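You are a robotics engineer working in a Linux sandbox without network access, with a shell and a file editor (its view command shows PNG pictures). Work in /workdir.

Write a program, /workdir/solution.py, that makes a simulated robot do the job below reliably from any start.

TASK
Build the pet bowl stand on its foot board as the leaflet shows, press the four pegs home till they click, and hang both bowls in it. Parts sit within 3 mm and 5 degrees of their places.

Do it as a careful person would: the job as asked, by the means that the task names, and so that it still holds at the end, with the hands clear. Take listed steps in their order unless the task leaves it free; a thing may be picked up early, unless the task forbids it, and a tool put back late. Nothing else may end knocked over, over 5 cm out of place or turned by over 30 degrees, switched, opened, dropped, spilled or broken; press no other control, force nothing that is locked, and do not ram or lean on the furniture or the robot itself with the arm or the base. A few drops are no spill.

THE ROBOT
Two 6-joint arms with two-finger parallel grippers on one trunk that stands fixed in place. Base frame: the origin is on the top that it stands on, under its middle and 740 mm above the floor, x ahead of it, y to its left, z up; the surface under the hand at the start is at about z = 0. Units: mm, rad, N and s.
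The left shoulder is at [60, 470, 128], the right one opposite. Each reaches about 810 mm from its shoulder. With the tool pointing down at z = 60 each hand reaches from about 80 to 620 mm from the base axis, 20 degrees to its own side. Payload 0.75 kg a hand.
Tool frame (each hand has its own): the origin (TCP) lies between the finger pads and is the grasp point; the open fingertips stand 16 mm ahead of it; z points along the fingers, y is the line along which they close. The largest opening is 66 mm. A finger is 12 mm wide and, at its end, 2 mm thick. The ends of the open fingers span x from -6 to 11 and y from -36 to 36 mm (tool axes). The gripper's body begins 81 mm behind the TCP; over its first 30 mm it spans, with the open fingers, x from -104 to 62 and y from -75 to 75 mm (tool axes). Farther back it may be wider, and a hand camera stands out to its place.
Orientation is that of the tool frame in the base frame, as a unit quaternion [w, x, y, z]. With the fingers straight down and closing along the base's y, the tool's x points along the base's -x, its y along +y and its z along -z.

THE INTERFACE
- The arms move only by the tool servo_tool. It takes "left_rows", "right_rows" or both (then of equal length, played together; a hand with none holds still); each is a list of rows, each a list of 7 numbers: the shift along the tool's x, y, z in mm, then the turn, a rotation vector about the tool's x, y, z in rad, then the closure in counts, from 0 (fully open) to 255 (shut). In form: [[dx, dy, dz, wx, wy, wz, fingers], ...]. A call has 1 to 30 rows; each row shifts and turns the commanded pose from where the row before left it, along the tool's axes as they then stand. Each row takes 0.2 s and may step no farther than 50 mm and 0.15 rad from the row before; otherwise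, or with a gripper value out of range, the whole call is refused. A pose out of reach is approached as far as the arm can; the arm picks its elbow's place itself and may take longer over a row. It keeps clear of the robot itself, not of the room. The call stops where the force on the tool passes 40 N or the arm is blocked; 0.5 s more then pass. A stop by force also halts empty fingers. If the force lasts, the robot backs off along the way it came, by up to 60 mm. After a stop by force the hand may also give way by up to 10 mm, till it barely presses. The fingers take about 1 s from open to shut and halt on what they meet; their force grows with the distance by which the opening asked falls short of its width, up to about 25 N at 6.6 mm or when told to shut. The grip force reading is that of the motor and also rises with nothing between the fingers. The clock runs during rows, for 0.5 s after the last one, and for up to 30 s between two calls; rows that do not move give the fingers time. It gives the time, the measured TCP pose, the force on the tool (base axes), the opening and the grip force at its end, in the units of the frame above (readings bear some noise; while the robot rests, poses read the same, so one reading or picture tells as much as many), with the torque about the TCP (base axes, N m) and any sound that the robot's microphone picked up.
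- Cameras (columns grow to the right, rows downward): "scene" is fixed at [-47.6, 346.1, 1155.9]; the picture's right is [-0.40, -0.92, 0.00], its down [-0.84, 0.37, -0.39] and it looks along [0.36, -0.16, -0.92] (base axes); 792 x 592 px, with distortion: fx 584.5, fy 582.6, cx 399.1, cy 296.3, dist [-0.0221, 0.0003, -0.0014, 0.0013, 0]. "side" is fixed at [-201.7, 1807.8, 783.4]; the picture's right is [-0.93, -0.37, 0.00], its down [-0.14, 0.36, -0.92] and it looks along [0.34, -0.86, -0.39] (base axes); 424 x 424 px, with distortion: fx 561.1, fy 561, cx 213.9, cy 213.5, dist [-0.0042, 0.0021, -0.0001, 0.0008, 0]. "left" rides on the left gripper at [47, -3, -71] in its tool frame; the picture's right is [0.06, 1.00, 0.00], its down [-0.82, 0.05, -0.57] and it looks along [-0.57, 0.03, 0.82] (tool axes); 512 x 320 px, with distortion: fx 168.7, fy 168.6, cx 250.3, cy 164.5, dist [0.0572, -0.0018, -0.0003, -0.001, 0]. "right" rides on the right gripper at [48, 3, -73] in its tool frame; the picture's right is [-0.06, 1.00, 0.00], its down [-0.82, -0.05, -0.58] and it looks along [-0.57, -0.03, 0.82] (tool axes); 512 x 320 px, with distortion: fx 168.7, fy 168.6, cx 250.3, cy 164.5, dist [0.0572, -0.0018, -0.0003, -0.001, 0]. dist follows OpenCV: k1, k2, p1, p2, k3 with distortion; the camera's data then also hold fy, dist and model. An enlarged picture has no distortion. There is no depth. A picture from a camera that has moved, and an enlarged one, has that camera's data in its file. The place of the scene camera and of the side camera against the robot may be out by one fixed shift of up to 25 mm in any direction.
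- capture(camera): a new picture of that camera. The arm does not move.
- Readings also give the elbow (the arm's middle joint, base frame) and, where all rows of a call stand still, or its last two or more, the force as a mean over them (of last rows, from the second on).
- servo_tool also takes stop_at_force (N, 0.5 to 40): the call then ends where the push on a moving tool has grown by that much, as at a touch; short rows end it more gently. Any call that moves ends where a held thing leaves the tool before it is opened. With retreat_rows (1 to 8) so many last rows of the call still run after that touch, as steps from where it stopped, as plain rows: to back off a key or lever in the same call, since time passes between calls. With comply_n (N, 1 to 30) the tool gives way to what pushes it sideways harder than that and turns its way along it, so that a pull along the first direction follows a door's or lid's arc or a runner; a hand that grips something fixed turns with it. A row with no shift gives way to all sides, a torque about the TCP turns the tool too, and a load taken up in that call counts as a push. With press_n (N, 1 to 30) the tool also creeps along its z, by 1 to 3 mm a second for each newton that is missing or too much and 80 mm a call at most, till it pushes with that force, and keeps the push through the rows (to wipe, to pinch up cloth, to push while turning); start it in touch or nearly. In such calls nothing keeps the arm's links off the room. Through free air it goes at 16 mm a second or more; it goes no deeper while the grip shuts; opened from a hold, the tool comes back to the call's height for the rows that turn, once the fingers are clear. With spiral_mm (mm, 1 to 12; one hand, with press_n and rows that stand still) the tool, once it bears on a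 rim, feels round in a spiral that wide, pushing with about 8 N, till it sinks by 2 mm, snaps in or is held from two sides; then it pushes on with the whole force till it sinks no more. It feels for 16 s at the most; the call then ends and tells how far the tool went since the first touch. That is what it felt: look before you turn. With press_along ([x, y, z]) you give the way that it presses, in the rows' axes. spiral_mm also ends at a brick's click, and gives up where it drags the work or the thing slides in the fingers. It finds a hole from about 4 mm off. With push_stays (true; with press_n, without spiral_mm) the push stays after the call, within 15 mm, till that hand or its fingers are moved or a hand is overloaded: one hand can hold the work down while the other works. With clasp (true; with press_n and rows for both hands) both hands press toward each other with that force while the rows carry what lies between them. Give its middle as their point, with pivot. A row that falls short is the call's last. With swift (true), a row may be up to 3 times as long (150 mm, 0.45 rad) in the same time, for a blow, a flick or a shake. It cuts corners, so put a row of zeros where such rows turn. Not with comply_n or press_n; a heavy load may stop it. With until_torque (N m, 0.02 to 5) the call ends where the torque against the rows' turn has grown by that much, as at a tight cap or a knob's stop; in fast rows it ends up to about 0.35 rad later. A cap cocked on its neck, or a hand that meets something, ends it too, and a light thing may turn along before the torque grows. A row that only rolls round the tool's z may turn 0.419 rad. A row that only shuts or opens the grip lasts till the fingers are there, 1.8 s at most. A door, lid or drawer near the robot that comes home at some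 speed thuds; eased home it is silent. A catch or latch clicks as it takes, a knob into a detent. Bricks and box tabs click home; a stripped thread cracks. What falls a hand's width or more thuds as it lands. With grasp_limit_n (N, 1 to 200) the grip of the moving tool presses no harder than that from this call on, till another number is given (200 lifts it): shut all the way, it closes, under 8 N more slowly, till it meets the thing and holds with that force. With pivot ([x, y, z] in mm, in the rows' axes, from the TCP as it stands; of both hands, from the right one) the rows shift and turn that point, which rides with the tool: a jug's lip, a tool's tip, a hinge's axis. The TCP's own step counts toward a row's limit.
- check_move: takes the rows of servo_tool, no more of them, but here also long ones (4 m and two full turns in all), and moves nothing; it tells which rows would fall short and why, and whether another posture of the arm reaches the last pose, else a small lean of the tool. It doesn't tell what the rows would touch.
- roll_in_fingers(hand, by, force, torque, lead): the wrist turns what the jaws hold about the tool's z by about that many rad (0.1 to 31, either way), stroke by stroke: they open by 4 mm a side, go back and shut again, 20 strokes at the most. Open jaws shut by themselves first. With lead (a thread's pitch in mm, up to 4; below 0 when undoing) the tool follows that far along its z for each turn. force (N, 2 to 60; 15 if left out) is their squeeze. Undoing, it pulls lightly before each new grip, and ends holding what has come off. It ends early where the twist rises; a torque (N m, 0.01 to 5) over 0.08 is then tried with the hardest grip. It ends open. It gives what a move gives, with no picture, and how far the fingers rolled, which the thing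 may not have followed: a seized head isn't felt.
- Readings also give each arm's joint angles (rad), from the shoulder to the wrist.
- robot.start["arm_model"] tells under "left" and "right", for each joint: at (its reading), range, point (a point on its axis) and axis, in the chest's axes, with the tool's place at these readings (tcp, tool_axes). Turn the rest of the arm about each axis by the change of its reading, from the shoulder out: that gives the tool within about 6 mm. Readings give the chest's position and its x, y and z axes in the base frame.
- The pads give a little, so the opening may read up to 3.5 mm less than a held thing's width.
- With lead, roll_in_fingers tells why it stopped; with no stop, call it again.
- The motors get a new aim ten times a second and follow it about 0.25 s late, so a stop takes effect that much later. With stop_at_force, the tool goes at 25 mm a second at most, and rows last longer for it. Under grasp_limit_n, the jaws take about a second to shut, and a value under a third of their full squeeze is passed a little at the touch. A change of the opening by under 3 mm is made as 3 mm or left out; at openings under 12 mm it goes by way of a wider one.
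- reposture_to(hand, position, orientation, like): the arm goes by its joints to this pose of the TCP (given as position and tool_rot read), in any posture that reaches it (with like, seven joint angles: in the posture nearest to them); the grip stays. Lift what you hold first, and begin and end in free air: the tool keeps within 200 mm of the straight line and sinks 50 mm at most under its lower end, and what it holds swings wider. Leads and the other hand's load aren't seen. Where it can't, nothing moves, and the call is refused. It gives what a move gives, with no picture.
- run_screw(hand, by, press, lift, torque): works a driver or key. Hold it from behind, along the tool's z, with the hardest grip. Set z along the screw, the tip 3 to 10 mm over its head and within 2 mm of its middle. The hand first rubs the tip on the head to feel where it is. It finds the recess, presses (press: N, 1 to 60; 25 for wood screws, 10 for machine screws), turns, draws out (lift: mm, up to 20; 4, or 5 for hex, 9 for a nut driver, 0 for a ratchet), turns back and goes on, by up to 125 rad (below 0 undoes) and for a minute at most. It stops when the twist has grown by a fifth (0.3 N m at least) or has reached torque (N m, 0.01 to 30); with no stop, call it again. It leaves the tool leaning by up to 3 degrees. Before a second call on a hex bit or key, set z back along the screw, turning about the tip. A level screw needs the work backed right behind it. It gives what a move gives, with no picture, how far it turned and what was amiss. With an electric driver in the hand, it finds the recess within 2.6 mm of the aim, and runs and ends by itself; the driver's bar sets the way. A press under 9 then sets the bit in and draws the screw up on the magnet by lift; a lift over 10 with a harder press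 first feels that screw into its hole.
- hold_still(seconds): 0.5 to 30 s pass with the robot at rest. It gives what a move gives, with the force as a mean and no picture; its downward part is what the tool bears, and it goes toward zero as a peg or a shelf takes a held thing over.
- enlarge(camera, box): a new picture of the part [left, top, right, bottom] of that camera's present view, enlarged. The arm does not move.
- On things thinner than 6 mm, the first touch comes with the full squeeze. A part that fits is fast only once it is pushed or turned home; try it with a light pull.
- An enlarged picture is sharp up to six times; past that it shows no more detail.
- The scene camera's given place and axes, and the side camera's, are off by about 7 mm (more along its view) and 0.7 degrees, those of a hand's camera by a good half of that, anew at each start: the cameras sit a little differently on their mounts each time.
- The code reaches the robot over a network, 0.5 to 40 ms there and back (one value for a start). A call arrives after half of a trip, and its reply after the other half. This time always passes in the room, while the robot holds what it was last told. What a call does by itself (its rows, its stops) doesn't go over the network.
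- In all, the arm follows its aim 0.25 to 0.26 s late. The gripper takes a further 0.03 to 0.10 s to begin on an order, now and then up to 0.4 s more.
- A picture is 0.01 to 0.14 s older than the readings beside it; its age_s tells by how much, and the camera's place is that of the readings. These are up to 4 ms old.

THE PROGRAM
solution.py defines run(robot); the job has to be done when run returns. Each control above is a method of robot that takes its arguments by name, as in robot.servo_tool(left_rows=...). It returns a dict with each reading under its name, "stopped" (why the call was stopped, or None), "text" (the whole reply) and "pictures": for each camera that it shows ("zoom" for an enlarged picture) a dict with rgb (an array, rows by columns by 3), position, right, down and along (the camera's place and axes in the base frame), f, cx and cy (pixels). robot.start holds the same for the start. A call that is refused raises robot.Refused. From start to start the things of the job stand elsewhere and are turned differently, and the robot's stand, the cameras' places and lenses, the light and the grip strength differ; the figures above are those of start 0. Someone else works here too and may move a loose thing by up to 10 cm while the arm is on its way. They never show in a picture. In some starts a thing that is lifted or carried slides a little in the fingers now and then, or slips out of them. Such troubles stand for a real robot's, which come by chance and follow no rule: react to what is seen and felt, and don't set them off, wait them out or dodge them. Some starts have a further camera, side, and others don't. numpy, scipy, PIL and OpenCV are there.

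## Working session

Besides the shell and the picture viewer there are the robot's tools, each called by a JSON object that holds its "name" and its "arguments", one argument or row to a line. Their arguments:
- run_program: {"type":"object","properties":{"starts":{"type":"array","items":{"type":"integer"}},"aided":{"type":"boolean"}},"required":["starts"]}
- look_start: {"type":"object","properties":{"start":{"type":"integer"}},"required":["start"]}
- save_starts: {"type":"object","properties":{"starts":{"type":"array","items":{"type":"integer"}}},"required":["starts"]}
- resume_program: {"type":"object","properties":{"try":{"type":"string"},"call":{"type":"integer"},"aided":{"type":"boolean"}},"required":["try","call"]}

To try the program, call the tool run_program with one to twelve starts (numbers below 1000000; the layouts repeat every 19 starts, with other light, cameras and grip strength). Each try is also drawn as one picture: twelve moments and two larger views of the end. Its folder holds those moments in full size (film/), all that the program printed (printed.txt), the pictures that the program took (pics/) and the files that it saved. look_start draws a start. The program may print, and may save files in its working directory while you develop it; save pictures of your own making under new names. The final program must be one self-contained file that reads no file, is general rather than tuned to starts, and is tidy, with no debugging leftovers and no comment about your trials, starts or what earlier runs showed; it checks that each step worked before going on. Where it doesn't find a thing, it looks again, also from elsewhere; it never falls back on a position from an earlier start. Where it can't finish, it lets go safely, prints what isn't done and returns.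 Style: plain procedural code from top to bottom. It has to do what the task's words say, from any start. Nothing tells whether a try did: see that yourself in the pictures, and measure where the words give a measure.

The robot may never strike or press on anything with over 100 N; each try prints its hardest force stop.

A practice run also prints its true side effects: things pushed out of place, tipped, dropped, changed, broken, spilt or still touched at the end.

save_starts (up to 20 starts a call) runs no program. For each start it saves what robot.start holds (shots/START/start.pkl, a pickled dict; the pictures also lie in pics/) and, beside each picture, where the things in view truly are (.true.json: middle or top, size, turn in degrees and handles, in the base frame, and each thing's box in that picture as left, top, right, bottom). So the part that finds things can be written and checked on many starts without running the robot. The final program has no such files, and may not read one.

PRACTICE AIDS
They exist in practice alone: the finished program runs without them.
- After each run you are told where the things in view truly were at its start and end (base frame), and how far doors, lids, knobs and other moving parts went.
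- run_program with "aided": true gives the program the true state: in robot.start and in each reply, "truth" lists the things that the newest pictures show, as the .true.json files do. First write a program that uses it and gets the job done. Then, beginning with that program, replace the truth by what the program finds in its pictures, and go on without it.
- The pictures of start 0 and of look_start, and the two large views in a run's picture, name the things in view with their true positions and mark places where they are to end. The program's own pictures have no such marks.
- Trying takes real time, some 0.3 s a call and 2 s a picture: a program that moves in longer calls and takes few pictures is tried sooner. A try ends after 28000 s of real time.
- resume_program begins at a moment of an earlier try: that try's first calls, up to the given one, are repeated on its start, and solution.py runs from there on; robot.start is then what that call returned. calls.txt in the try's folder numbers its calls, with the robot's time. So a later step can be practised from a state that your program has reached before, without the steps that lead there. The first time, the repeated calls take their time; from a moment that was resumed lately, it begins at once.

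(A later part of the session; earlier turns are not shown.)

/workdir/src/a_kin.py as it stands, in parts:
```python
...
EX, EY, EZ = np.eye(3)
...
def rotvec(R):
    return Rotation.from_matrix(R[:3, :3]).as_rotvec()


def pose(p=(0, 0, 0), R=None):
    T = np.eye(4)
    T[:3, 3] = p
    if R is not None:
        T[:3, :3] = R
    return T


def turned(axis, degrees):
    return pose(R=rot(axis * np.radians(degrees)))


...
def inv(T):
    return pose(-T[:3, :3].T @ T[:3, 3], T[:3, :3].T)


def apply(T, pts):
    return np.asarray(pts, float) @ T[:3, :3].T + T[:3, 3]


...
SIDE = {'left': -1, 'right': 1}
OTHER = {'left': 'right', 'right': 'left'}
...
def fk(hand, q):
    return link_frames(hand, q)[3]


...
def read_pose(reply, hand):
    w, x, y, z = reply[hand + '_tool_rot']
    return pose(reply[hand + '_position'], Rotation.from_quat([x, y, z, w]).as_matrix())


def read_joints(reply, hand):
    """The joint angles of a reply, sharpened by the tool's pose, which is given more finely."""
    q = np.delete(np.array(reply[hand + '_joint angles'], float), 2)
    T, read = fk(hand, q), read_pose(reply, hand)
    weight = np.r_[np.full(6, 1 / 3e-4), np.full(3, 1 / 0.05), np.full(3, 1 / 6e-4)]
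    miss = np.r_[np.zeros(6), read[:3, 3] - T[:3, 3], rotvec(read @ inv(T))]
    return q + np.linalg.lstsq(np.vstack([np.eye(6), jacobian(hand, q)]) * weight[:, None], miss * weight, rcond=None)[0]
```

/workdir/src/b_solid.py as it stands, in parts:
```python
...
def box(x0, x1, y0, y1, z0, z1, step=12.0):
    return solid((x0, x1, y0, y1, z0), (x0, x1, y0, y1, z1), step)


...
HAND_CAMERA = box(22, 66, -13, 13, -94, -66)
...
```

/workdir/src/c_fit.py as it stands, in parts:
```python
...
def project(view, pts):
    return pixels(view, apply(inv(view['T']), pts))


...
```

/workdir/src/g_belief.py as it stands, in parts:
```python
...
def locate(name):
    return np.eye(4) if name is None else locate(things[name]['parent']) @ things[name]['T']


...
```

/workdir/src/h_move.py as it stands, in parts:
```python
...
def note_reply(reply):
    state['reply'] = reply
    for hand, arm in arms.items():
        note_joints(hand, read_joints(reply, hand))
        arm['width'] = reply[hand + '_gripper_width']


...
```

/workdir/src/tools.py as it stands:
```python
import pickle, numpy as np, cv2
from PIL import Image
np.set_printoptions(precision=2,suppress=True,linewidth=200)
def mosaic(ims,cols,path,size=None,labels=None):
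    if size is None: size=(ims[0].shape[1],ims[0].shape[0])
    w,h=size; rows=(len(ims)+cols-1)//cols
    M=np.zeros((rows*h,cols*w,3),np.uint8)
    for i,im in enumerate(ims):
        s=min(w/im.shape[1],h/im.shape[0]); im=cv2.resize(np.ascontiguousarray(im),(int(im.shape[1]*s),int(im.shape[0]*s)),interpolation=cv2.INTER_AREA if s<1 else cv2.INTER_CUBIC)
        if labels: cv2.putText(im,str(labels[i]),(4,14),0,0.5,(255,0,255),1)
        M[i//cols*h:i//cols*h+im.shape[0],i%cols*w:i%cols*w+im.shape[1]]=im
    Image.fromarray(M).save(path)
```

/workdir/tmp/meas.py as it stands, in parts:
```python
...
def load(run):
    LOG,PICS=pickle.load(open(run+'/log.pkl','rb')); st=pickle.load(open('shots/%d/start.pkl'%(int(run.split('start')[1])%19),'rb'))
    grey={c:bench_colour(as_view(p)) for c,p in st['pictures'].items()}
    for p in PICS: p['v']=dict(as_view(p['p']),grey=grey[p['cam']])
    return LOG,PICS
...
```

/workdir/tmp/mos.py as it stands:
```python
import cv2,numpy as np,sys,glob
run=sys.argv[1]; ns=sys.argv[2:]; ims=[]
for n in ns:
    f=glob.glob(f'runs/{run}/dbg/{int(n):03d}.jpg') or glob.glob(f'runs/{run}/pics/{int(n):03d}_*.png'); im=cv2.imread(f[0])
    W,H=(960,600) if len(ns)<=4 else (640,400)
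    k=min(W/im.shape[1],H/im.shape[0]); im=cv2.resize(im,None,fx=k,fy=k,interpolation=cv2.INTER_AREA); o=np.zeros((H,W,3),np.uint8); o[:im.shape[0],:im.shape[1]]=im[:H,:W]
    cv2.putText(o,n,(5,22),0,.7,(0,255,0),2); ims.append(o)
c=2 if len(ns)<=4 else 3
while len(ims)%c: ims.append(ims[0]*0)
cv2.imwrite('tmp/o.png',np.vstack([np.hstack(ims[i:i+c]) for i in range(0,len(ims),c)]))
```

View /workdir/tmp/o.png

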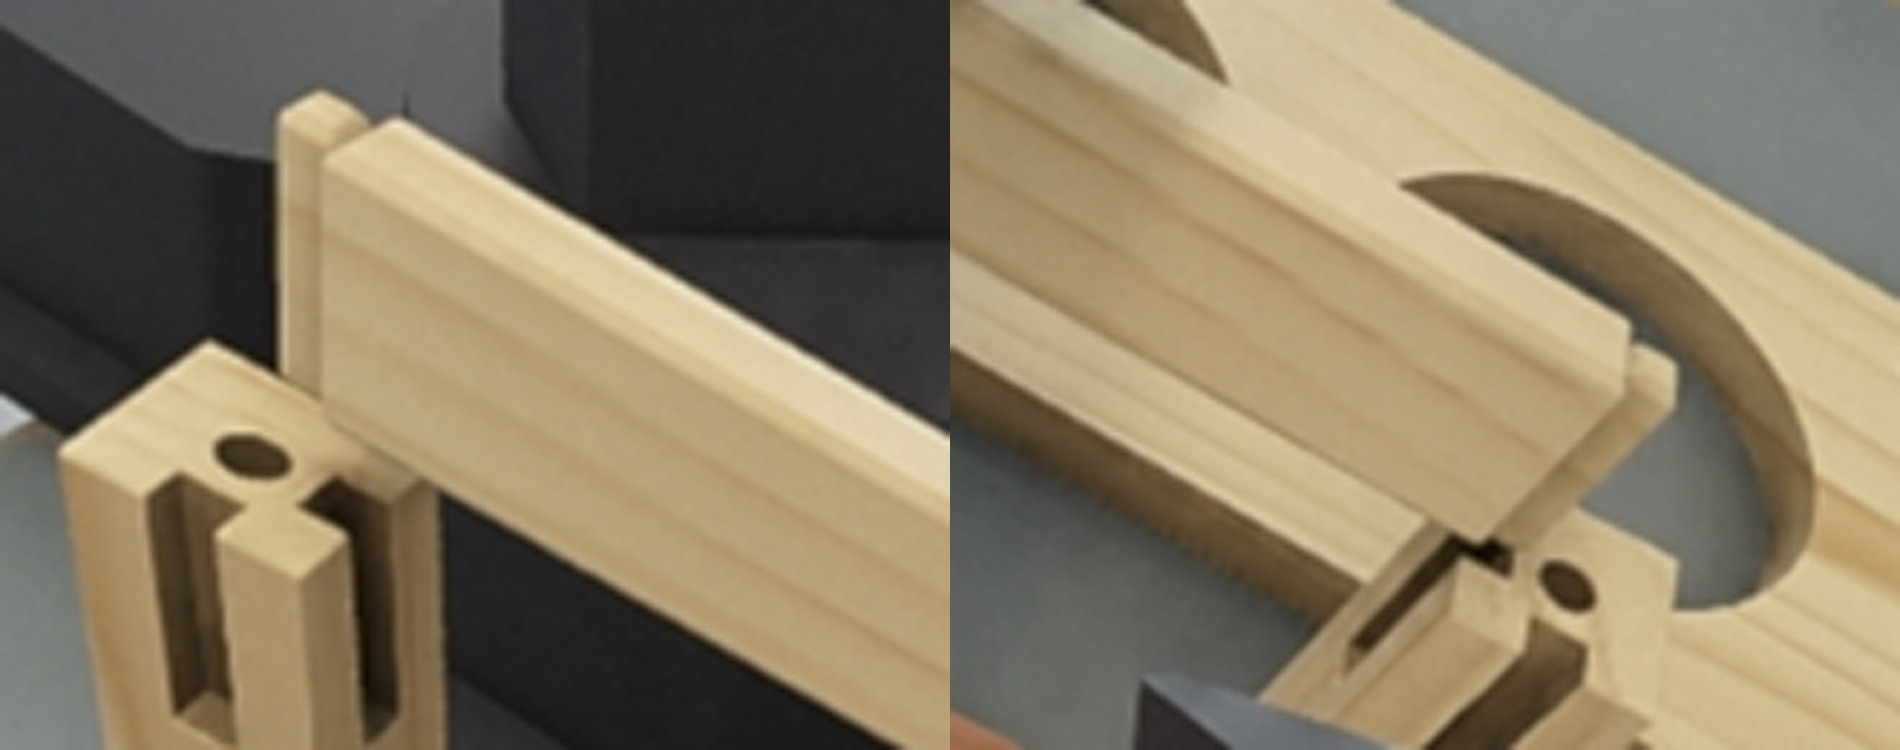

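```bash
cd /workdir && ls runs/022_start0/dbg | tr '\n' ' ' | cut -c1-1500; ls runs/022_start0/pics | wc -l; ls runs/022_start0/pics | tr '\n' ' ' | cut -c1-900; awk '$1>=393 && $1<=436' runs/022_start0/dbg.txt | cut -c1-150
```

```text
249.jpg 251.jpg 253.jpg 257.jpg 259.jpg 261.jpg 262.jpg 263.jpg 265.jpg 266.jpg 267.jpg 270.jpg 271.jpg 273.jpg 274.jpg 276.jpg 277.jpg 278.jpg 281.jpg 282.jpg 284.jpg 285.jpg 287.jpg 288.jpg 290.jpg 291.jpg 295.jpg 296.jpg 297.jpg 300.jpg 302.jpg 304.jpg 308.jpg 311.jpg 313.jpg 314.jpg 315.jpg 317.jpg 318.jpg 319.jpg 321.jpg 322.jpg 329.jpg 330.jpg 332.jpg 333.jpg 334.jpg 340.jpg 341.jpg 348.jpg 349.jpg 351.jpg 352.jpg 353.jpg 359.jpg 360.jpg 363.jpg 364.jpg 366.jpg 367.jpg 369.jpg 370.jpg 372.jpg 373.jpg 377.jpg 378.jpg 379.jpg 383.jpg 385.jpg 387.jpg 392.jpg 394.jpg 396.jpg 397.jpg 398.jpg 400.jpg 401.jpg 402.jpg 406.jpg 407.jpg 410.jpg 411.jpg 413.jpg 414.jpg 415.jpg 421.jpg 422.jpg 429.jpg 430.jpg 432.jpg 433.jpg 435.jpg 436.jpg 438.jpg 439.jpg 441.jpg 442.jpg 444.jpg 445.jpg 447.jpg 448.jpg 451.jpg 456.jpg 457.jpg 460.jpg 462.jpg 464.jpg 470.jpg 472.jpg 474.jpg 475.jpg 476.jpg 478.jpg 479.jpg 480.jpg 484.jpg 485.jpg 490.jpg 491.jpg 493.jpg 494.jpg 495.jpg 499.jpg 500.jpg 505.jpg 506.jpg 508.jpg 509.jpg 510.jpg 513.jpg 514.jpg 518.jpg 519.jpg 521.jpg 522.jpg 523.jpg 526.jpg 527.jpg 532.jpg 533.jpg 535.jpg 536.jpg 538.jpg 539.jpg 543.jpg 544.jpg 545.jpg 548.jpg 550.jpg 552.jpg 556.jpg 558.jpg 564.jpg 567.jpg 569.jpg 571.jpg 578.jpg 580.jpg 582.jpg 583.jpg 584.jpg 586.jpg 587.jpg 588.jpg 592.jpg 593.jpg 596.jpg 597.jpg 599.jpg 600.jpg 601.jpg 603.jpg 604.jpg 607.jpg 608.jpg 610.jpg 611.jpg 613.jpg 614.jpg 616.jpg 617.jpg 619.jpg 620.jpg 624.jpg 625.jpg 626.jpg 629.jpg 631.
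410
281_zoom.json 281_zoom.png 283_zoom.json 283_zoom.png 285_left.json 285_left.png 287_left.json 287_left.png 291_left.json 291_left.png 294_left.json 294_left.png 296_left.json 296_left.png 297_zoom.json 297_zoom.png 298_right.json 298_right.png 300_zoom.json 300_zoom.png 301_left.json 301_left.png 302_zoom.json 302_zoom.png 305_zoom.json 305_zoom.png 306_left.json 306_left.png 308_zoom.json 308_zoom.png 309_left.json 309_left.png 311_zoom.json 311_zoom.png 312_left.json 312_left.png 313_zoom.json 313_zoom.png 316_zoom.json 316_zoom.png 317_left.json 317_left.png 320_zoom.json 320_zoom.png 321_left.json 321_left.png 323_zoom.json 323_zoom.png 324_left.json 324_left.png 326_zoom.json 326_zoom.png 327_left.json 327_left.png 331_zoom.json 331_zoom.png 332_left.json 332_left.png 333_zoom.json 333_zoom.png 336_zoom.json 336_zoom.png 339_left.json 339_left.png 341_left.json 341_left.png 345_lef
393   451 travel left . -> None 
394   451    obs left  end rail 2 True 0.81 [-0.1  0.  -0.6 -0.   0.1 -0.2] prior [1.5 0.3 1.6 0.7 2.1 0.4]
394   451    obs left  board True 0.94 [ 0.8 -0.1 -0.8  0.1  0.  -0.1] prior [1.  1.1 0.9 0.2 0.2 0.2]
394   451    obs left  long rail 1 True 0.96 [ 0.4 -0.4  0.1 -1.9  0.1 -0. ] prior [0.4 0.4 0.4 0.7 0.1 0.2]
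395   456 travel right . -> None 
395   456 watch left end rail 2 7 -> True 
396   456    obs left  board True 0.95 [-0.1  0.2 -0.2  0.1  0.   0. ] prior [0.3 0.4 0.4 0.2 0.1 0.1]
396   456    obs left  leg 4 True 1.00 [-0.1 -0.2 -0.   0.1 -0.1 -0.2] prior [0.4 0.3 0.6 0.2 0.3 0.5]
396   456    obs left  end rail 2 True 0.83 [ 0.1 -0.  -0.1 -0.  -0.   0. ] prior [0.2 0.2 0.4 0.7 0.5 0.3]
396   456    obs left  long rail 1 True 0.97 [ 0.2  0.  -0.1 -1.1  0.   0. ] prior [0.3 0.3 0.3 0.6 0.1 0.1]
397   456    obs scene board True 0.80 [ 0.4 -0.1  0.1 -0.   0.1  0. ] prior [0.2 0.1 0.2 0.  0.  0.1]
397   456    obs scene leg 3 True 0.97 [ 0.3  0.  -0.  -0.1 -0.3  0.1] prior [0.2 0.2 0.3 0.2 0.2 0.5]
397   456    obs scene leg 4 True 0.74 [ 0.3  0.4 -0.   0.2 -0.3  0.2] prior [0.2 0.2 0.3 0.2 0.2 0.4]
397   456    obs scene end rail 2 False 0.17 [ 0.  -0.3  0.1 -0.3 -0.  -0.1] prior [0.4 0.3 0.5 0.7 0.4 0.2]
398   456    obs right board True 0.90 [-1.9 -2.3 -1.8 -0.1  0.1  0.2] prior [1.8 1.5 1.4 0.2 0.2 0.2]
398   456    obs right leg 3 True 0.96 [-0.6 -0.4  0.2 -0.  -0.2 -0. ] prior [0.4 0.6 0.7 0.2 0.2 0.4]
398   456    obs right leg 4 True 0.86 [ 0.2 -0.5 -0.   0.1 -0.  -0. ] prior [0.5 0.4 0.7 0.2 0.2 0.4]
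398   456    obs right long rail 1 True 1.00 [-0.   0.1  0.3  0.1 -0.1  0.1] prior [0.3 0.5 0.6 0.6 0.1 0.1]
398   456    obs right long rail 2 True 0.92 [-0.1  0.1  1.  -0.   0.  -0. ] prior [0.3 0.4 0.6 0.4 0.1 0.1]
399   458 slide left . 0.1 -> None 
399   458   lower None [ 0.9 -0.6 36.3  0.  -5.1  0.3] [31.5 41.1] F [-0.6, 1.9, -1.5]
400   458    obs right board True 0.96 [ 1.3 -0.3 -0.  -0.  -0.1 -0.2] prior [0.5 0.6 0.6 0.1 0.1 0.1]
400   458    obs right leg 3 True 1.00 [-0.   0.1 -0.1  0.2 -0.  -0.1] prior [0.2 0.5 0.5 0.2 0.2 0.4]
400   458    obs right leg 4 True 0.93 [ 0.3  0.2  0.3 -0.   0.  -0. ] prior [0.4 0.2 0.4 0.2 0.2 0.4]
400   458    obs right end rail 2 False 0.64 [ 0.1  0.1  0.1 -0.   0.  -0.4] prior [0.6 0.5 0.7 0.7 0.4 0.3]
401   458    obs left  board True 0.93 [-0.1 -0.  -0.1  0.   0.   0. ] prior [0.4 0.5 0.5 0.2 0.1 0.1]
401   458    obs left  leg 4 True 0.88 [-0.2 -0.2  0.2  0.1 -0.  -0.2] prior [0.4 0.2 0.5 0.2 0.2 0.4]
401   458    obs left  end rail 2 True 0.90 [ 0.3  0.1  0.1 -0.1 -0.1 -0.1] prior [0.1 0.2 0.3 0.7 0.4 0.2]
401   458    obs left  long rail 2 True 0.94 [ 0.  -0.2 -0.   0.1 -0.   0. ] prior [0.3 0.3 0.4 0.4 0.1 0.1]
401   458    obs left  long rail 1 True 1.00 [-0.  -0.3  0.  -0.5  0.  -0. ] prior [0.3 0.2 0.3 0.6 0.1 0.1]
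402   458    obs scene board True 1.00 [ 0.5  0.2  0.  -0.   0.1  0.1] prior [0.1 0.1 0.2 0.  0.  0. ]
402   458    obs scene leg 3 True 0.98 [ 0.1  0.1 -0.  -0.1 -0.1  0. ] prior [0.1 0.1 0.3 0.2 0.1 0.4]
402   458    obs scene leg 4 True 0.87 [ 0.1  0.1 -0.1  0.1 -0.2  0.2] prior [0.1 0.1 0.3 0.1 0.2 0.3]
402   458    obs scene end rail 2 False 0.00 [0. 0. 0. 0. 0. 0.] prior [0.3 0.3 0.5 0.7 0.4 0.2]
405   462   settle True 3 [-0.7  0.5  0.6 -0.7 -0.2 -0.2] -> [-0.1 -0.   1.2 -0.9  0.   0.4]
406   462    obs right board True 0.95 [-0.   0.2  0.2  0.1 -0.  -0. ] prior [0.4 0.6 0.5 0.1 0.1 0.1]
406   462    obs right leg 3 True 1.00 [-0.1  0.2  0.   0.1  0.  -0.2] prior [0.2 0.4 0.4 0.2 0.1 0.3]
406   462    obs right leg 4 True 0.94 [ 0.2  0.1  0.3  0.   0.  -0. ] prior [0.4 0.2 0.4 0.1 0.2 0.3]
406   462    obs right end rail 2 True 0.80 [-0.2  0.5  0.4 -0.   0.1  0. ] prior [0.5 0.4 0.6 0.7 0.4 0.2]
407   462    obs left  board True 0.94 [ 0.1 -0.1  0.1  0.  -0.1  0.1] prior [0.3 0.4 0.4 0.1 0.1 0.1]
407   462    obs left  leg 4 True 0.97 [-0.2 -0.2  0.2  0.  -0.  -0.1] prior [0.3 0.2 0.5 0.1 0.2 0.3]
407   462    obs left  end rail 2 True 0.86 [-0.2 -0.1  0.2 -0.   0.1 -0. ] prior [0.1 0.2 0.2 0.6 0.3 0.2]
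408   463   settle True 1 [ 0.1  1.6  1.  -0.8 -0.2  0.4] -> [-0.1  0.1  1.1 -0.8 -0.1  0.4]
408   463   lined -54.0 tilt 2 [-0.1 -0.5 35.4 -0.  -5.4 -0.4] [30.4 40.6] F [0.5, -6.3, 0.9]
409   464   dip 7.4 None [ 1.  -1.3 28.4  0.1 -7.1 -0.4] [21.7 35.2] F [0.3, -0.5, 2.0]
410   464    obs right board True 0.95 [ 0.1 -0.1 -0.  -0.  -0.  -0.1] prior [0.4 0.5 0.5 0.1 0.1 0.1]
410   464    obs right leg 4 True 0.97 [-0.2 -0.   0.  -0.1  0.  -0. ] prior [0.4 0.2 0.4 0.1 0.2 0.3]
410   464    obs right end rail 2 True 0.94 [-0.1 -0.   0.  -0.   0.2 -0.1] prior [0.9 0.4 0.9 0.6 3.  0.4]
411   464    obs left  board True 0.89 [-0.2  0.  -0.2  0.   0.  -0. ] prior [0.3 0.4 0.5 0.1 0.1 0.1]
411   464    obs left  leg 4 True 0.97 [-0.1 -0.1  0.  -0.  -0.1  0.1] prior [0.3 0.2 0.4 0.1 0.2 0.3]
411   464    obs left  end rail 2 True 0.95 [ 0.4  0.   0.1 -0.  -0.3 -0.1] prior [0.7 0.2 0.7 0.5 2.6 0.3]
411   464    obs left  long rail 2 False 0.11 [-0.   0.3 -0.  -0.1  0.   0.1] prior [0.2 0.3 0.4 0.4 0.1 0.1]
411   464    obs left  long rail 1 True 0.99 [-0.  -0.2 -0.  -0.3  0.  -0. ] prior [0.3 0.3 0.3 0.5 0.1 0.1]
411   464   lower out [False  True] [-0.1 -1.3 28.6  0.1 -7.4 -0.5] [21.8 35.7] F [0.3, -0.5, 2.0]
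412   466 slide left . 0.1 -> None 
412   466   lower None [-2.3 -1.5 26.2 -0.1 -6.8 -0.5] [19.9 32.7] F [1.8, 3.0, 8.0]
413   466    obs right board True 1.00 [-0.1 -0.1 -0.1 -0.  -0.  -0. ] prior [0.4 0.5 0.5 0.1 0.1 0.1]
413   466    obs right leg 4 True 0.93 [ 0.  -0.1  0.  -0.   0.  -0. ] prior [0.4 0.2 0.4 0.1 0.2 0.3]
413   466    obs right end rail 2 True 0.93 [ 0.   0.1  0.  -0.1  0.1 -0.1] prior [0.5 0.3 0.6 0.5 0.6 0.2]
414   466    obs left  board True 0.89 [-0.   0.1  0.  -0.   0.   0.1] prior [0.3 0.3 0.3 0.1 0.1 0.1]
414   466    obs left  leg 4 True 0.99 [-0.  -0.  -0.2 -0.  -0.1  0.1] prior [0.3 0.2 0.4 0.1 0.2 0.3]
414   466    obs left  end rail 2 True 0.93 [-0.2  0.1 -0.1 -0.   0.3  0. ] prior [0.2 0.2 0.4 0.5 0.6 0.2]
414   466    obs left  long rail 1 True 1.00 [-0.  -0.7  0.3 -0.4 -0.  -0.1] prior [0.3 0.3 0.3 0.5 0.1 0.1]
415   466    obs scene board True 0.96 [ 0.3  0.3  0.1 -0.1  0.1  0.1] prior [0.1 0.1 0.2 0.  0.  0. ]
415   466    obs scene leg 4 True 0.89 [ 0.1  0.1 -0.  -0.  -0.2  0.2] prior [0.1 0.1 0.3 0.1 0.1 0.3]
415   466    obs scene end rail 2 False 0.00 [0. 0. 0. 0. 0. 0.] prior [0.3 0.2 0.4 0.5 0.4 0.2]
420   471   settle False 5 [-1.8  0.3 -0.9 -0.7 -0.2  0.4] -> [-0.1 -0.7 -0.2 -0.   0.3  0.7]
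421   471    obs right board True 0.96 [ 0.3 -0.2 -0.2 -0.  -0.  -0. ] prior [0.4 0.5 0.5 0.1 0.1 0.1]
421   471    obs right leg 4 True 0.97 [-0.1  0.1  0.2 -0.1  0.  -0. ] prior [0.4 0.2 0.4 0.1 0.1 0.3]
421   471    obs right end rail 2 True 0.99 [-0.2  0.2  0.5  0.3  0.1  0.1] prior [0.5 0.4 0.6 0.5 0.4 0.2]
422   471    obs left  board True 0.95 [ 0.2  0.1  0.1  0.  -0.2  0.1] prior [0.3 0.5 0.5 0.2 0.1 0.1]
422   471    obs left  leg 4 True 1.00 [ 0.  -0.  -0.  -0.  -0.1  0. ] prior [0.3 0.2 0.5 0.1 0.2 0.3]
422   471    obs left  end rail 2 True 0.91 [-0.1  0.  -0.2  0.   0.3  0.1] prior [0.1 0.1 0.3 0.5 0.4 0.2]
427   476   settle False 5 [-0.3  0.8 -0.1  0.2  0.1  0.7] -> [-0.5  0.   0.1  0.2  0.2  1. ]
427   476   lined 54.0 tilt 2 [-3.2  0.6 26.2 -0.2 -5.5 -1. ] [21.1 31.5] F [0.5, -2.3, 1.0]
428   477   dip 8.5 None [-3.   0.4 17.  -0.3 -7.6 -1.1] [10.  24.4] F [-1.1, 3.2, 5.1]
429   477    obs right board True 1.00 [ 0.  -0.1 -0.1 -0.  -0.   0. ] prior [0.4 0.5 0.5 0.1 0.1 0.1]
429   477    obs right end rail 2 True 1.00 [-0.7  0.2  0.4 -0.1  2.6 -0.1] prior [0.9 0.4 1.  0.5 3.  0.4]
430   477    obs left  board True 0.86 [-0.4  0.2 -0.1  0.   0.   0. ] prior [0.4 0.6 0.6 0.2 0.1 0.1]
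430   477    obs left  end rail 2 True 0.95 [-0.3 -0.  -0.5  0.   9.  -0.2] prior [0.7 0.2 0.7 0.4 2.8 0.3]
430   477    obs left  long rail 1 True 0.99 [ 0.1 -0.4  0.1 -0.1  0.  -0. ] prior [0.3 0.4 0.5 0.5 0.1 0.1]
430   477   lower out [False False] [-5.1  0.3 16.5 -0.2  2.6 -1.3] [19.  14.1] F [-1.1, 3.2, 5.1]
431   479 slide left . 0.1 -> None 
431   479   lower None [-1.8  0.4 10.   0.3  0.8 -0.3] [10.7  9.2] F [-0.4, -2.4, 7.7]
432   479    obs right board True 1.00 [ 0.1 -0.1 -0.1 -0.  -0.  -0. ] prior [0.4 0.5 0.5 0.1 0.1 0.1]
433   479    obs left  board True 0.97 [-0.1  0.1 -0.1  0.   0.   0. ] prior [0.3 0.5 0.6 0.2 0.1 0.1]
433   479    obs left  end rail 2 True 0.93 [-0.1 -0.  -0.7 -0.   7.7 -0.3] prior [0.8 0.2 0.8 0.5 3.1 0.4]
433   479    obs left  long rail 1 True 0.95 [ 0. -0.  0. -0. -0. -0.] prior [0.3 0.4 0.5 0.5 0.1 0.1]
433   479   lower out [False False] [-3.7  0.4  9.4  0.4  8.2 -0.4] [17.3  1.8] F [-0.4, -2.4, 7.7]
434   482 slide left . 0.1 -> None 
434   482   lower None [-0.8  0.1  2.1 -0.1  0.6  0.1] [2.7 1.6] F [-0.5, 5.5, 1.7]
435   482    obs right board True 0.88 [-0.3  0.  -0.   0.   0.  -0. ] prior [0.4 0.6 0.5 0.1 0.1 0.1]
436   482    obs left  board True 0.90 [-0.2  0.2 -0.1  0.   0.   0. ] prior [0.4 0.6 0.7 0.2 0.2 0.1]
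436   482    obs left  end rail 2 True 0.76 [-0.2  0.1  0.1 -0.   5.5 -0.2] prior [0.8 0.2 0.8 0.5 3.1 0.4]
436   482   lower out [False False] [-2.6  0.2  2.  -0.1  5.7 -0.1] [ 7.5 -3.3] F [-0.5, 5.5, 1.7]
```

```bash
cd /workdir && python3 tmp/mos.py 022_start0 406 410 421 429 432 435 411 430 436
```

```text
(no output)
```

View /workdir/tmp/o.png

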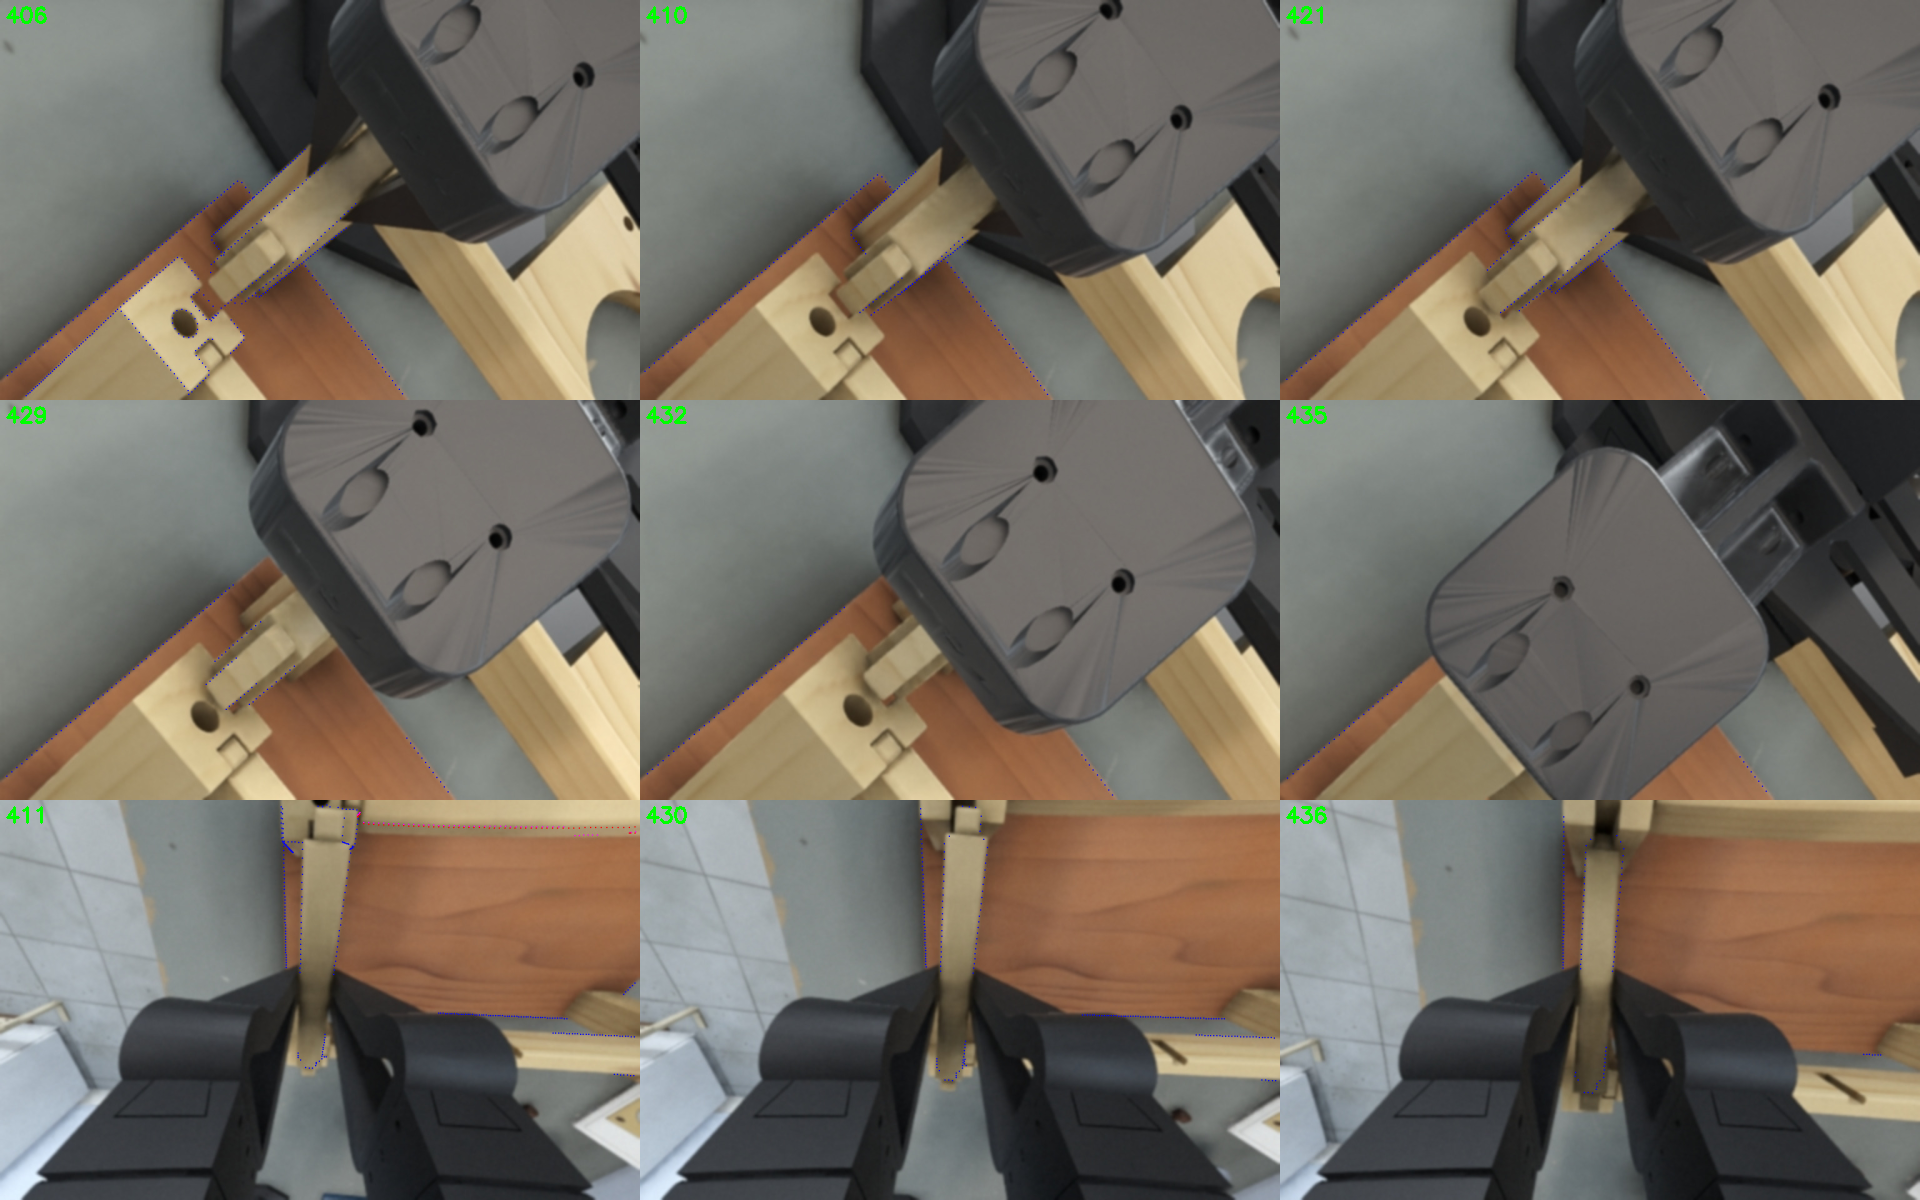

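```bash
cd /workdir && cat tmp/meas.py && cat > tmp/t.py <<'E'
exec(open('tmp/meas.py').read())
C=pickle.load(open('runs/022_start0/calls.pkl','rb'))
n0=247
st=pickle.load(open('runs/022_start0/ck_379.pkl','rb')); mount=st[2]['left']['mount']
last=None
for i,(k,kw,r) in enumerate(C):
    n=n0+i+1
    if not 399<=n<=452: continue
    if 'left_position' in r and k=='servo_tool':
        last=read_pose(r,'left'); print(n,k,len(kw.get('left_rows',[])),r['t'],last[:3,3].round(1), np.round(r['left_joint angles'],3))
    for c,p in r.get('pictures',{}).items():
        if kw.get('camera')=='left':
            T=pose(p['position'],np.column_stack([p['right'],p['down'],p['along']]))@inv(mount)
            print(n,'   pic',r.get('t'),(T[:3,3]-last[:3,3]).round(2),np.degrees(rotvec(T@inv(last))).round(2), 'left_position' in r)
E
python3 tmp/t.py
```

```text
import sys,time; sys.path.insert(0,'src')
import glob; exec(''.join(open(f).read() for f in sorted(glob.glob('src/[a-w]_*.py'))))
from tools import *
def draw(view,shape,T,k=1,im=None,walls=None):
    if im is None: im=cv2.resize(view['rgb'].astype(np.uint8),None,fx=k,fy=k,interpolation=cv2.INTER_CUBIC)
    P,N,O,uv,n,_=edges_in_view(view,shape,T,walls)
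    for u,o in zip(uv,O):
        x,y=np.round((u+.5)*k-.5).astype(int); im[y:y+1,x:x+1]=(0,0,255) if o else (255,0,0)
    return im
def board(a=145,b=65,m=8.8,L=170,W=85):
    return dict(block_shape([(-L,L,-W,W,0,24)],[(x-m,x+m,y-m,y+m,6,25) for x in(-a,a) for y in(-b,b)],0.5),material='board')
def report(view,shape,T,O_only=True,R=1.2):
    P,N,O,uv,n,_=edges_in_view(view,shape,T)
    C=inv(view['T'])@T
    sc=((pixels(view,apply(C,P+0.1*N))-uv)*n).sum(1)*10
    off,st=find_edges(view,shape['material'],uv,n,O,int(R*np.median(sc))+1)
    e=off[:,0]; w=st[:,0]
    E=shape['edges']; i=np.argmin(((P[:,None]-E[None,:,:3])**2).sum(2),1); D=E[i,3:6]; Q=E[i,:3]
    key=[(int(np.abs(d).argmax()),)+tuple(np.round(p*(np.abs(d)<.5),1))+(np.sign(p@np.abs(d)) if abs(p@np.abs(d))>40 and shape['material']=='board' and p[2]>1 and abs(p[0])<169 and abs(p[1])<84 else 0,) for p,d in zip(Q,D)]
    for k in sorted(set(key)):
        m=np.array([q==k for q in key])&(w>0.1)
        if m.sum()>=3 and (O[m].mean()>.5 or not O_only): print('  %s'%'xyz'[k[0]],np.round(Q[m].mean(0),1),'N',np.round(N[m].mean(0),1),'O' if O[m].mean()>.5 else '-',m.sum(),'off %.2f sd %.2f'%(np.median(e[m]/sc[m]),np.std(e[m]/sc[m])))
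def load(run):
    LOG,PICS=pickle.load(open(run+'/log.pkl','rb')); st=pickle.load(open('shots/%d/start.pkl'%(int(run.split('start')[1])%19),'rb'))
    grey={c:bench_colour(as_view(p)) for c,p in st['pictures'].items()}
    for p in PICS: p['v']=dict(as_view(p['p']),grey=grey[p['cam']])
    return LOG,PICS
import json
def pic(path):
    d=json.load(open(path[:-4]+'.json')); d['rgb']=np.array(Image.open(path).convert('RGB')); return d
399 servo_tool 7 458.1 [ 91.1 228.5 149.4] [ 1.42 -0.35  0.    2.2   0.02  1.29 -0.05]
401    pic None [-0.1  -1.36 -0.28] [ 0.07  0.06 -0.01] False
403 servo_tool 2 459.6 [ 90.8 228.9 149. ] [ 1.43 -0.35  0.    2.2   0.02  1.29 -0.06]
404 servo_tool 2 460.5 [ 90.7 228.5 148.7] [ 1.43 -0.35  0.    2.2   0.02  1.29 -0.06]
405 servo_tool 2 461.5 [ 90.7 227.6 148.5] [ 1.43 -0.34  0.    2.19  0.02  1.29 -0.06]
407    pic None [ 0.25 -1.45  0.25] [ 0.05  0.03 -0.01] False
408 servo_tool 2 462.7 [ 91.1 227.5 148.6] [ 1.43 -0.34  0.    2.19  0.02  1.29 -0.06]
409 servo_tool 4 464.0 [ 91.8 228.2 141.2] [ 1.42 -0.32  0.    2.2   0.02  1.29 -0.07]
411    pic None [ 0.17 -1.27  0.18] [-0.07  0.09  0.02] False
412 servo_tool 3 465.5 [ 92.4 224.9 139. ] [ 1.42 -0.31  0.    2.2   0.02  1.27 -0.06]
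414    pic None [ 0.04 -1.52  0.27] [-0.03  0.12  0.01] False
416 servo_tool 2 466.9 [ 91.7 224.8 138.8] [ 1.43 -0.31  0.    2.2   0.02  1.27 -0.07]
417 servo_tool 2 467.9 [ 90.6 223.8 139.1] [ 1.44 -0.31  0.    2.19  0.02  1.27 -0.07]
418 servo_tool 2 468.8 [ 90.2 223.2 140.4] [ 1.44 -0.32  0.    2.2   0.02  1.26 -0.05]
419 servo_tool 2 469.7 [ 90.2 223.7 140.5] [ 1.44 -0.32  0.    2.2   0.02  1.26 -0.06]
420 servo_tool 2 470.7 [ 90.1 224.7 139.4] [ 1.44 -0.32  0.    2.2   0.02  1.26 -0.05]
422    pic None [ 0.52 -1.34  0.19] [0.06 0.06 0.03] False
423 servo_tool 2 471.9 [ 90.6 225.  139.4] [ 1.43 -0.32  0.    2.21  0.02  1.26 -0.06]
424 servo_tool 2 472.8 [ 90.5 224.4 139.5] [ 1.44 -0.32  0.    2.2   0.02  1.26 -0.06]
425 servo_tool 2 473.7 [ 90.9 224.2 139.6] [ 1.43 -0.32  0.    2.2   0.02  1.26 -0.06]
426 servo_tool 2 474.7 [ 89.6 223.9 139.5] [ 1.44 -0.32  0.    2.2   0.02  1.26 -0.06]
427 servo_tool 2 475.6 [ 90.4 224.1 139.4] [ 1.44 -0.32  0.    2.2   0.02  1.26 -0.06]
428 servo_tool 4 476.9 [ 90.4 223.7 129.7] [ 1.44 -0.28  0.    2.2   0.01  1.26 -0.06]
430    pic None [ 0.39 -1.44  0.01] [-0.02  0.07 -0.02] False
431 servo_tool 6 478.9 [ 90.6 225.  122.7] [ 1.43 -0.26  0.    2.21  0.02  1.26 -0.05]
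433    pic None [ 0.2  -1.65  0.06] [-0.   -0.04 -0.02] False
434 servo_tool 13 482.3 [ 90.7 224.7 113.6] [ 1.43 -0.15  0.    2.15  0.02  1.35 -0.04]
436    pic None [ 0.03 -1.53 -0.19] [0.05 0.03 0.04] False
437 servo_tool 10 485.0 [ 90.9 223.4 109.6] [ 1.43 -0.08  0.    2.1   0.02  1.41 -0.04]
439    pic None [ 0.1  -1.55  0.01] [ 0.06  0.13 -0.  ] False
440 servo_tool 5 486.7 [ 90.9 223.4 109.6] [ 1.43 -0.07  0.    2.09  0.02  1.43 -0.04]
442    pic None [ 0.34 -1.46 -0.07] [-0.01  0.16 -0.02] False
443 servo_tool 6 488.6 [ 90.7 223.3 108.8] [ 1.43 -0.04  0.    2.07  0.02  1.46 -0.04]
445    pic None [ 0.24 -1.6  -0.07] [-0.04  0.   -0.02] False
446 servo_tool 8 491.0 [ 90.8 222.8 107.6] [ 1.43  0.01  0.    2.04  0.02  1.51 -0.04]
448    pic None [ 0.29 -1.65 -0.24] [-0.03 -0.   -0.06] False
449 servo_tool 10 493.7 [ 90.7 222.8 106.3] [ 1.43  0.07  0.    1.99  0.02  1.58 -0.04]
451    pic None [ 0.38 -1.47 -0.2 ] [-0.08  0.11  0.04] False
452 servo_tool 2 494.8 [ 91.2 222.1 106.4] [ 1.43  0.07  0.    1.99  0.02  1.58 -0.04]
```

```bash
cd /workdir && cat > tmp/t.py <<'E'
exec(open('tmp/meas.py').read())
np.set_printoptions(precision=3,suppress=True,linewidth=200)
for run in ('022_start0','017_start0','017_start9','017_start2'):
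  C=pickle.load(open('runs/%s/calls.pkl'%run,'rb'))
  st=pickle.load(open(sorted(glob.glob('runs/%s/ck_*.pkl'%run))[0],'rb'))
  for hand in SIDE:
    mount=st[2][hand]['mount']; last=None; rows=[]
    for i,(k,kw,r) in enumerate(C):
        if hand+'_position' in r: last=r
        for c,p in r.get('pictures',{}).items():
            if kw.get('camera')==hand and last:
                P=read_pose(last,hand); F=fk(hand,read_joints(last,hand))
                T=pose(p['position'],np.column_stack([p['right'],p['down'],p['along']]))
                rows.append(np.r_[(inv(P)@T)[:3,3],(inv(P)@F)[:3,3]])
    rows=np.array(rows); print(run,hand,len(rows),'mount',mount[:3,3],'mean',rows.mean(0),'sd',rows.std(0))
st=pickle.load(open('shots/0/start.pkl','rb'))
for hand in SIDE:
    p=st['pictures'][hand]; T=pose(p['position'],np.column_stack([p['right'],p['down'],p['along']])); P=read_pose(st,hand)
    print((inv(P)@T)[:3,3],(inv(P)@fk(hand,read_joints(st,hand)))[:3,3],p.get('age_s'))
E
python3 tmp/t.py
```

```text
022_start0 left 101 mount [ 47.16   -3.631 -71.236] mean [ 46.141  -3.093 -71.312   0.011   0.006  -0.022] sd [0.736 0.648 0.241 0.048 0.045 0.043]
022_start0 right 77 mount [ 48.32    3.7   -71.256] mean [ 47.221   2.562 -71.47   -0.008  -0.007  -0.019] sd [0.583 0.78  0.197 0.032 0.045 0.042]
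017_start0 left 43 mount [ 47.16   -3.631 -71.236] mean [ 46.506  -3.195 -71.013   0.01    0.     -0.016] sd [0.749 0.558 0.353 0.039 0.049 0.038]
017_start0 right 28 mount [ 48.32    3.7   -71.256] mean [ 47.494   3.487 -71.391   0.013   0.004  -0.029] sd [0.786 0.422 0.278 0.043 0.048 0.042]
017_start9 left 51 mount [ 47.912  -3.772 -72.992] mean [ 47.644  -2.917 -72.639   0.01   -0.004  -0.017] sd [0.671 0.48  0.309 0.057 0.047 0.05 ]
017_start9 right 28 mount [ 48.419   3.188 -71.607] mean [ 48.005   2.74  -71.704   0.004  -0.016  -0.023] sd [0.558 0.799 0.221 0.045 0.041 0.047]
017_start2 left 45 mount [ 47.241  -3.381 -72.786] mean [ 47.573  -2.76  -72.666   0.007   0.025   0.   ] sd [0.529 0.556 0.319 0.045 0.049 0.039]
017_start2 right 22 mount [ 48.636   2.698 -71.786] mean [ 47.673   2.391 -71.881   0.001  -0.014  -0.035] sd [0.598 0.787 0.262 0.033 0.048 0.05 ]
[ 46.985  -3.487 -71.251] [-0.098  0.007  0.043] 0.037
[ 48.378   3.669 -71.23 ] [ 0.057 -0.047  0.024] 0.024
```

```bash
cd /workdir && cat > tmp/t.py <<'E'
exec(open('tmp/meas.py').read())
np.set_printoptions(precision=2,suppress=True,linewidth=200)
for run in ('022_start0','017_start0','017_start9','017_start2','017_start7'):
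  C=pickle.load(open('runs/%s/calls.pkl'%run,'rb'))
  for hand in SIDE:
    last=None; A=[];y=[];rv=[]
    for i,(k,kw,r) in enumerate(C):
        if hand+'_position' in r: last=r
        for c,p in r.get('pictures',{}).items():
            if kw.get('camera')==hand and last:
                F=fk(hand,read_joints(last,hand))
                T=pose(p['position'],np.column_stack([p['right'],p['down'],p['along']]))
                A.append(np.c_[F[:3,:3],np.eye(3)]); y.append(T[:3,3]-F[:3,3]); rv.append(np.degrees(rotvec(inv(F)@T)))
    A=np.vstack(A);y=np.concatenate(y); x=np.linalg.lstsq(A,y,rcond=None)[0]; res=(y-A@x).reshape(-1,3)
    print(run,hand,x,'res',res.std(0),np.abs(res).max(0),'rot sd',np.std(rv,0))
E
python3 tmp/t.py
```

```text
022_start0 left [ 46.58  -2.8  -71.47  -0.57  -0.94  -0.21] res [0.13 0.14 0.16] [0.31 0.35 0.46] rot sd [0.06 0.05 0.04]
022_start0 right [ 47.81   2.86 -73.2   -0.75   0.86  -1.76] res [0.11 0.15 0.17] [0.31 0.4  0.36] rot sd [0.05 0.05 0.03]
017_start0 left [ 46.6   -2.79 -71.41  -0.58  -0.99  -0.14] res [0.11 0.12 0.1 ] [0.23 0.29 0.28] rot sd [0.07 0.04 0.04]
017_start0 right [ 47.81   3.   -73.12  -0.6    0.78  -1.83] res [0.13 0.13 0.18] [0.35 0.34 0.41] rot sd [0.03 0.04 0.05]
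017_start9 left [ 47.79  -2.88 -72.93  -0.1   -0.91   0.01] res [0.15 0.17 0.12] [0.42 0.42 0.31] rot sd [0.05 0.04 0.04]
017_start9 right [ 47.76   2.82 -73.07  -0.82   0.29  -1.52] res [0.16 0.18 0.16] [0.34 0.35 0.38] rot sd [0.03 0.05 0.05]
017_start2 left [ 47.77  -2.92 -72.99   0.36  -0.79  -0.04] res [0.18 0.11 0.15] [0.61 0.22 0.5 ] rot sd [0.09 0.09 0.07]
017_start2 right [ 47.79   2.85 -73.11  -0.84  -0.18  -1.42] res [0.13 0.13 0.13] [0.25 0.31 0.31] rot sd [0.06 0.08 0.05]
017_start7 left [ 47.78  -2.89 -73.09  -0.32  -0.81  -0.06] res [0.13 0.16 0.12] [0.28 0.47 0.35] rot sd [0.06 0.09 0.05]
017_start7 right [ 47.75   2.92 -73.22  -0.66   0.44  -1.52] res [0.13 0.09 0.13] [0.33 0.17 0.32] rot sd [0.05 0.04 0.04]
```

```bash
cd /workdir
cat > tmp/t.py <<'E'
exec(open('tmp/meas.py').read())
C=pickle.load(open('runs/022_start0/calls.pkl','rb')); n0=247
s,t,a,_=pickle.load(open('runs/022_start0/ck_457.pkl','rb'))
for d,e in ((state,s),(things,t),(arms,a)): d.clear(); d.update(e)
def wire(im,view,sol,T,col):
    for u in project(view,apply(T,sol['skin'])): cv2.circle(im,tuple((u*2).astype(int)),2,col,-1)
ims=[]
for n in (406,435,329,363):
    r=[c[2] for c in C[:n-n0] if 'left_position' in c[2]][-1]; note_reply(r)
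    p=list(C[n-n0-1][2]['pictures'].values())[0]; cam=C[n-n0-1][1]['camera']
    view=dict(T=locate(cam+' camera'),f=np.array([p['f']]*2),c=np.array([p['cx'],p['cy']]),dist=None)
    im=cv2.imread('runs/022_start0/dbg/%d.jpg'%n); H=locate(OTHER[cam])
    wire(im,view,box(-21,21,-21,21,-23,0,4),H@pose((47,0,-71))@turned(EY,-35),(0,255,0))
    wire(im,view,HAND_CAMERA,H,(0,0,255))
    ims.append(cv2.resize(im,None,fx=.8,fy=.8))
cv2.imwrite('tmp/o.png',np.vstack([np.hstack(ims[:2]),np.hstack(ims[2:])]))
E
python3 tmp/t.py
```

```text
(no output)
```

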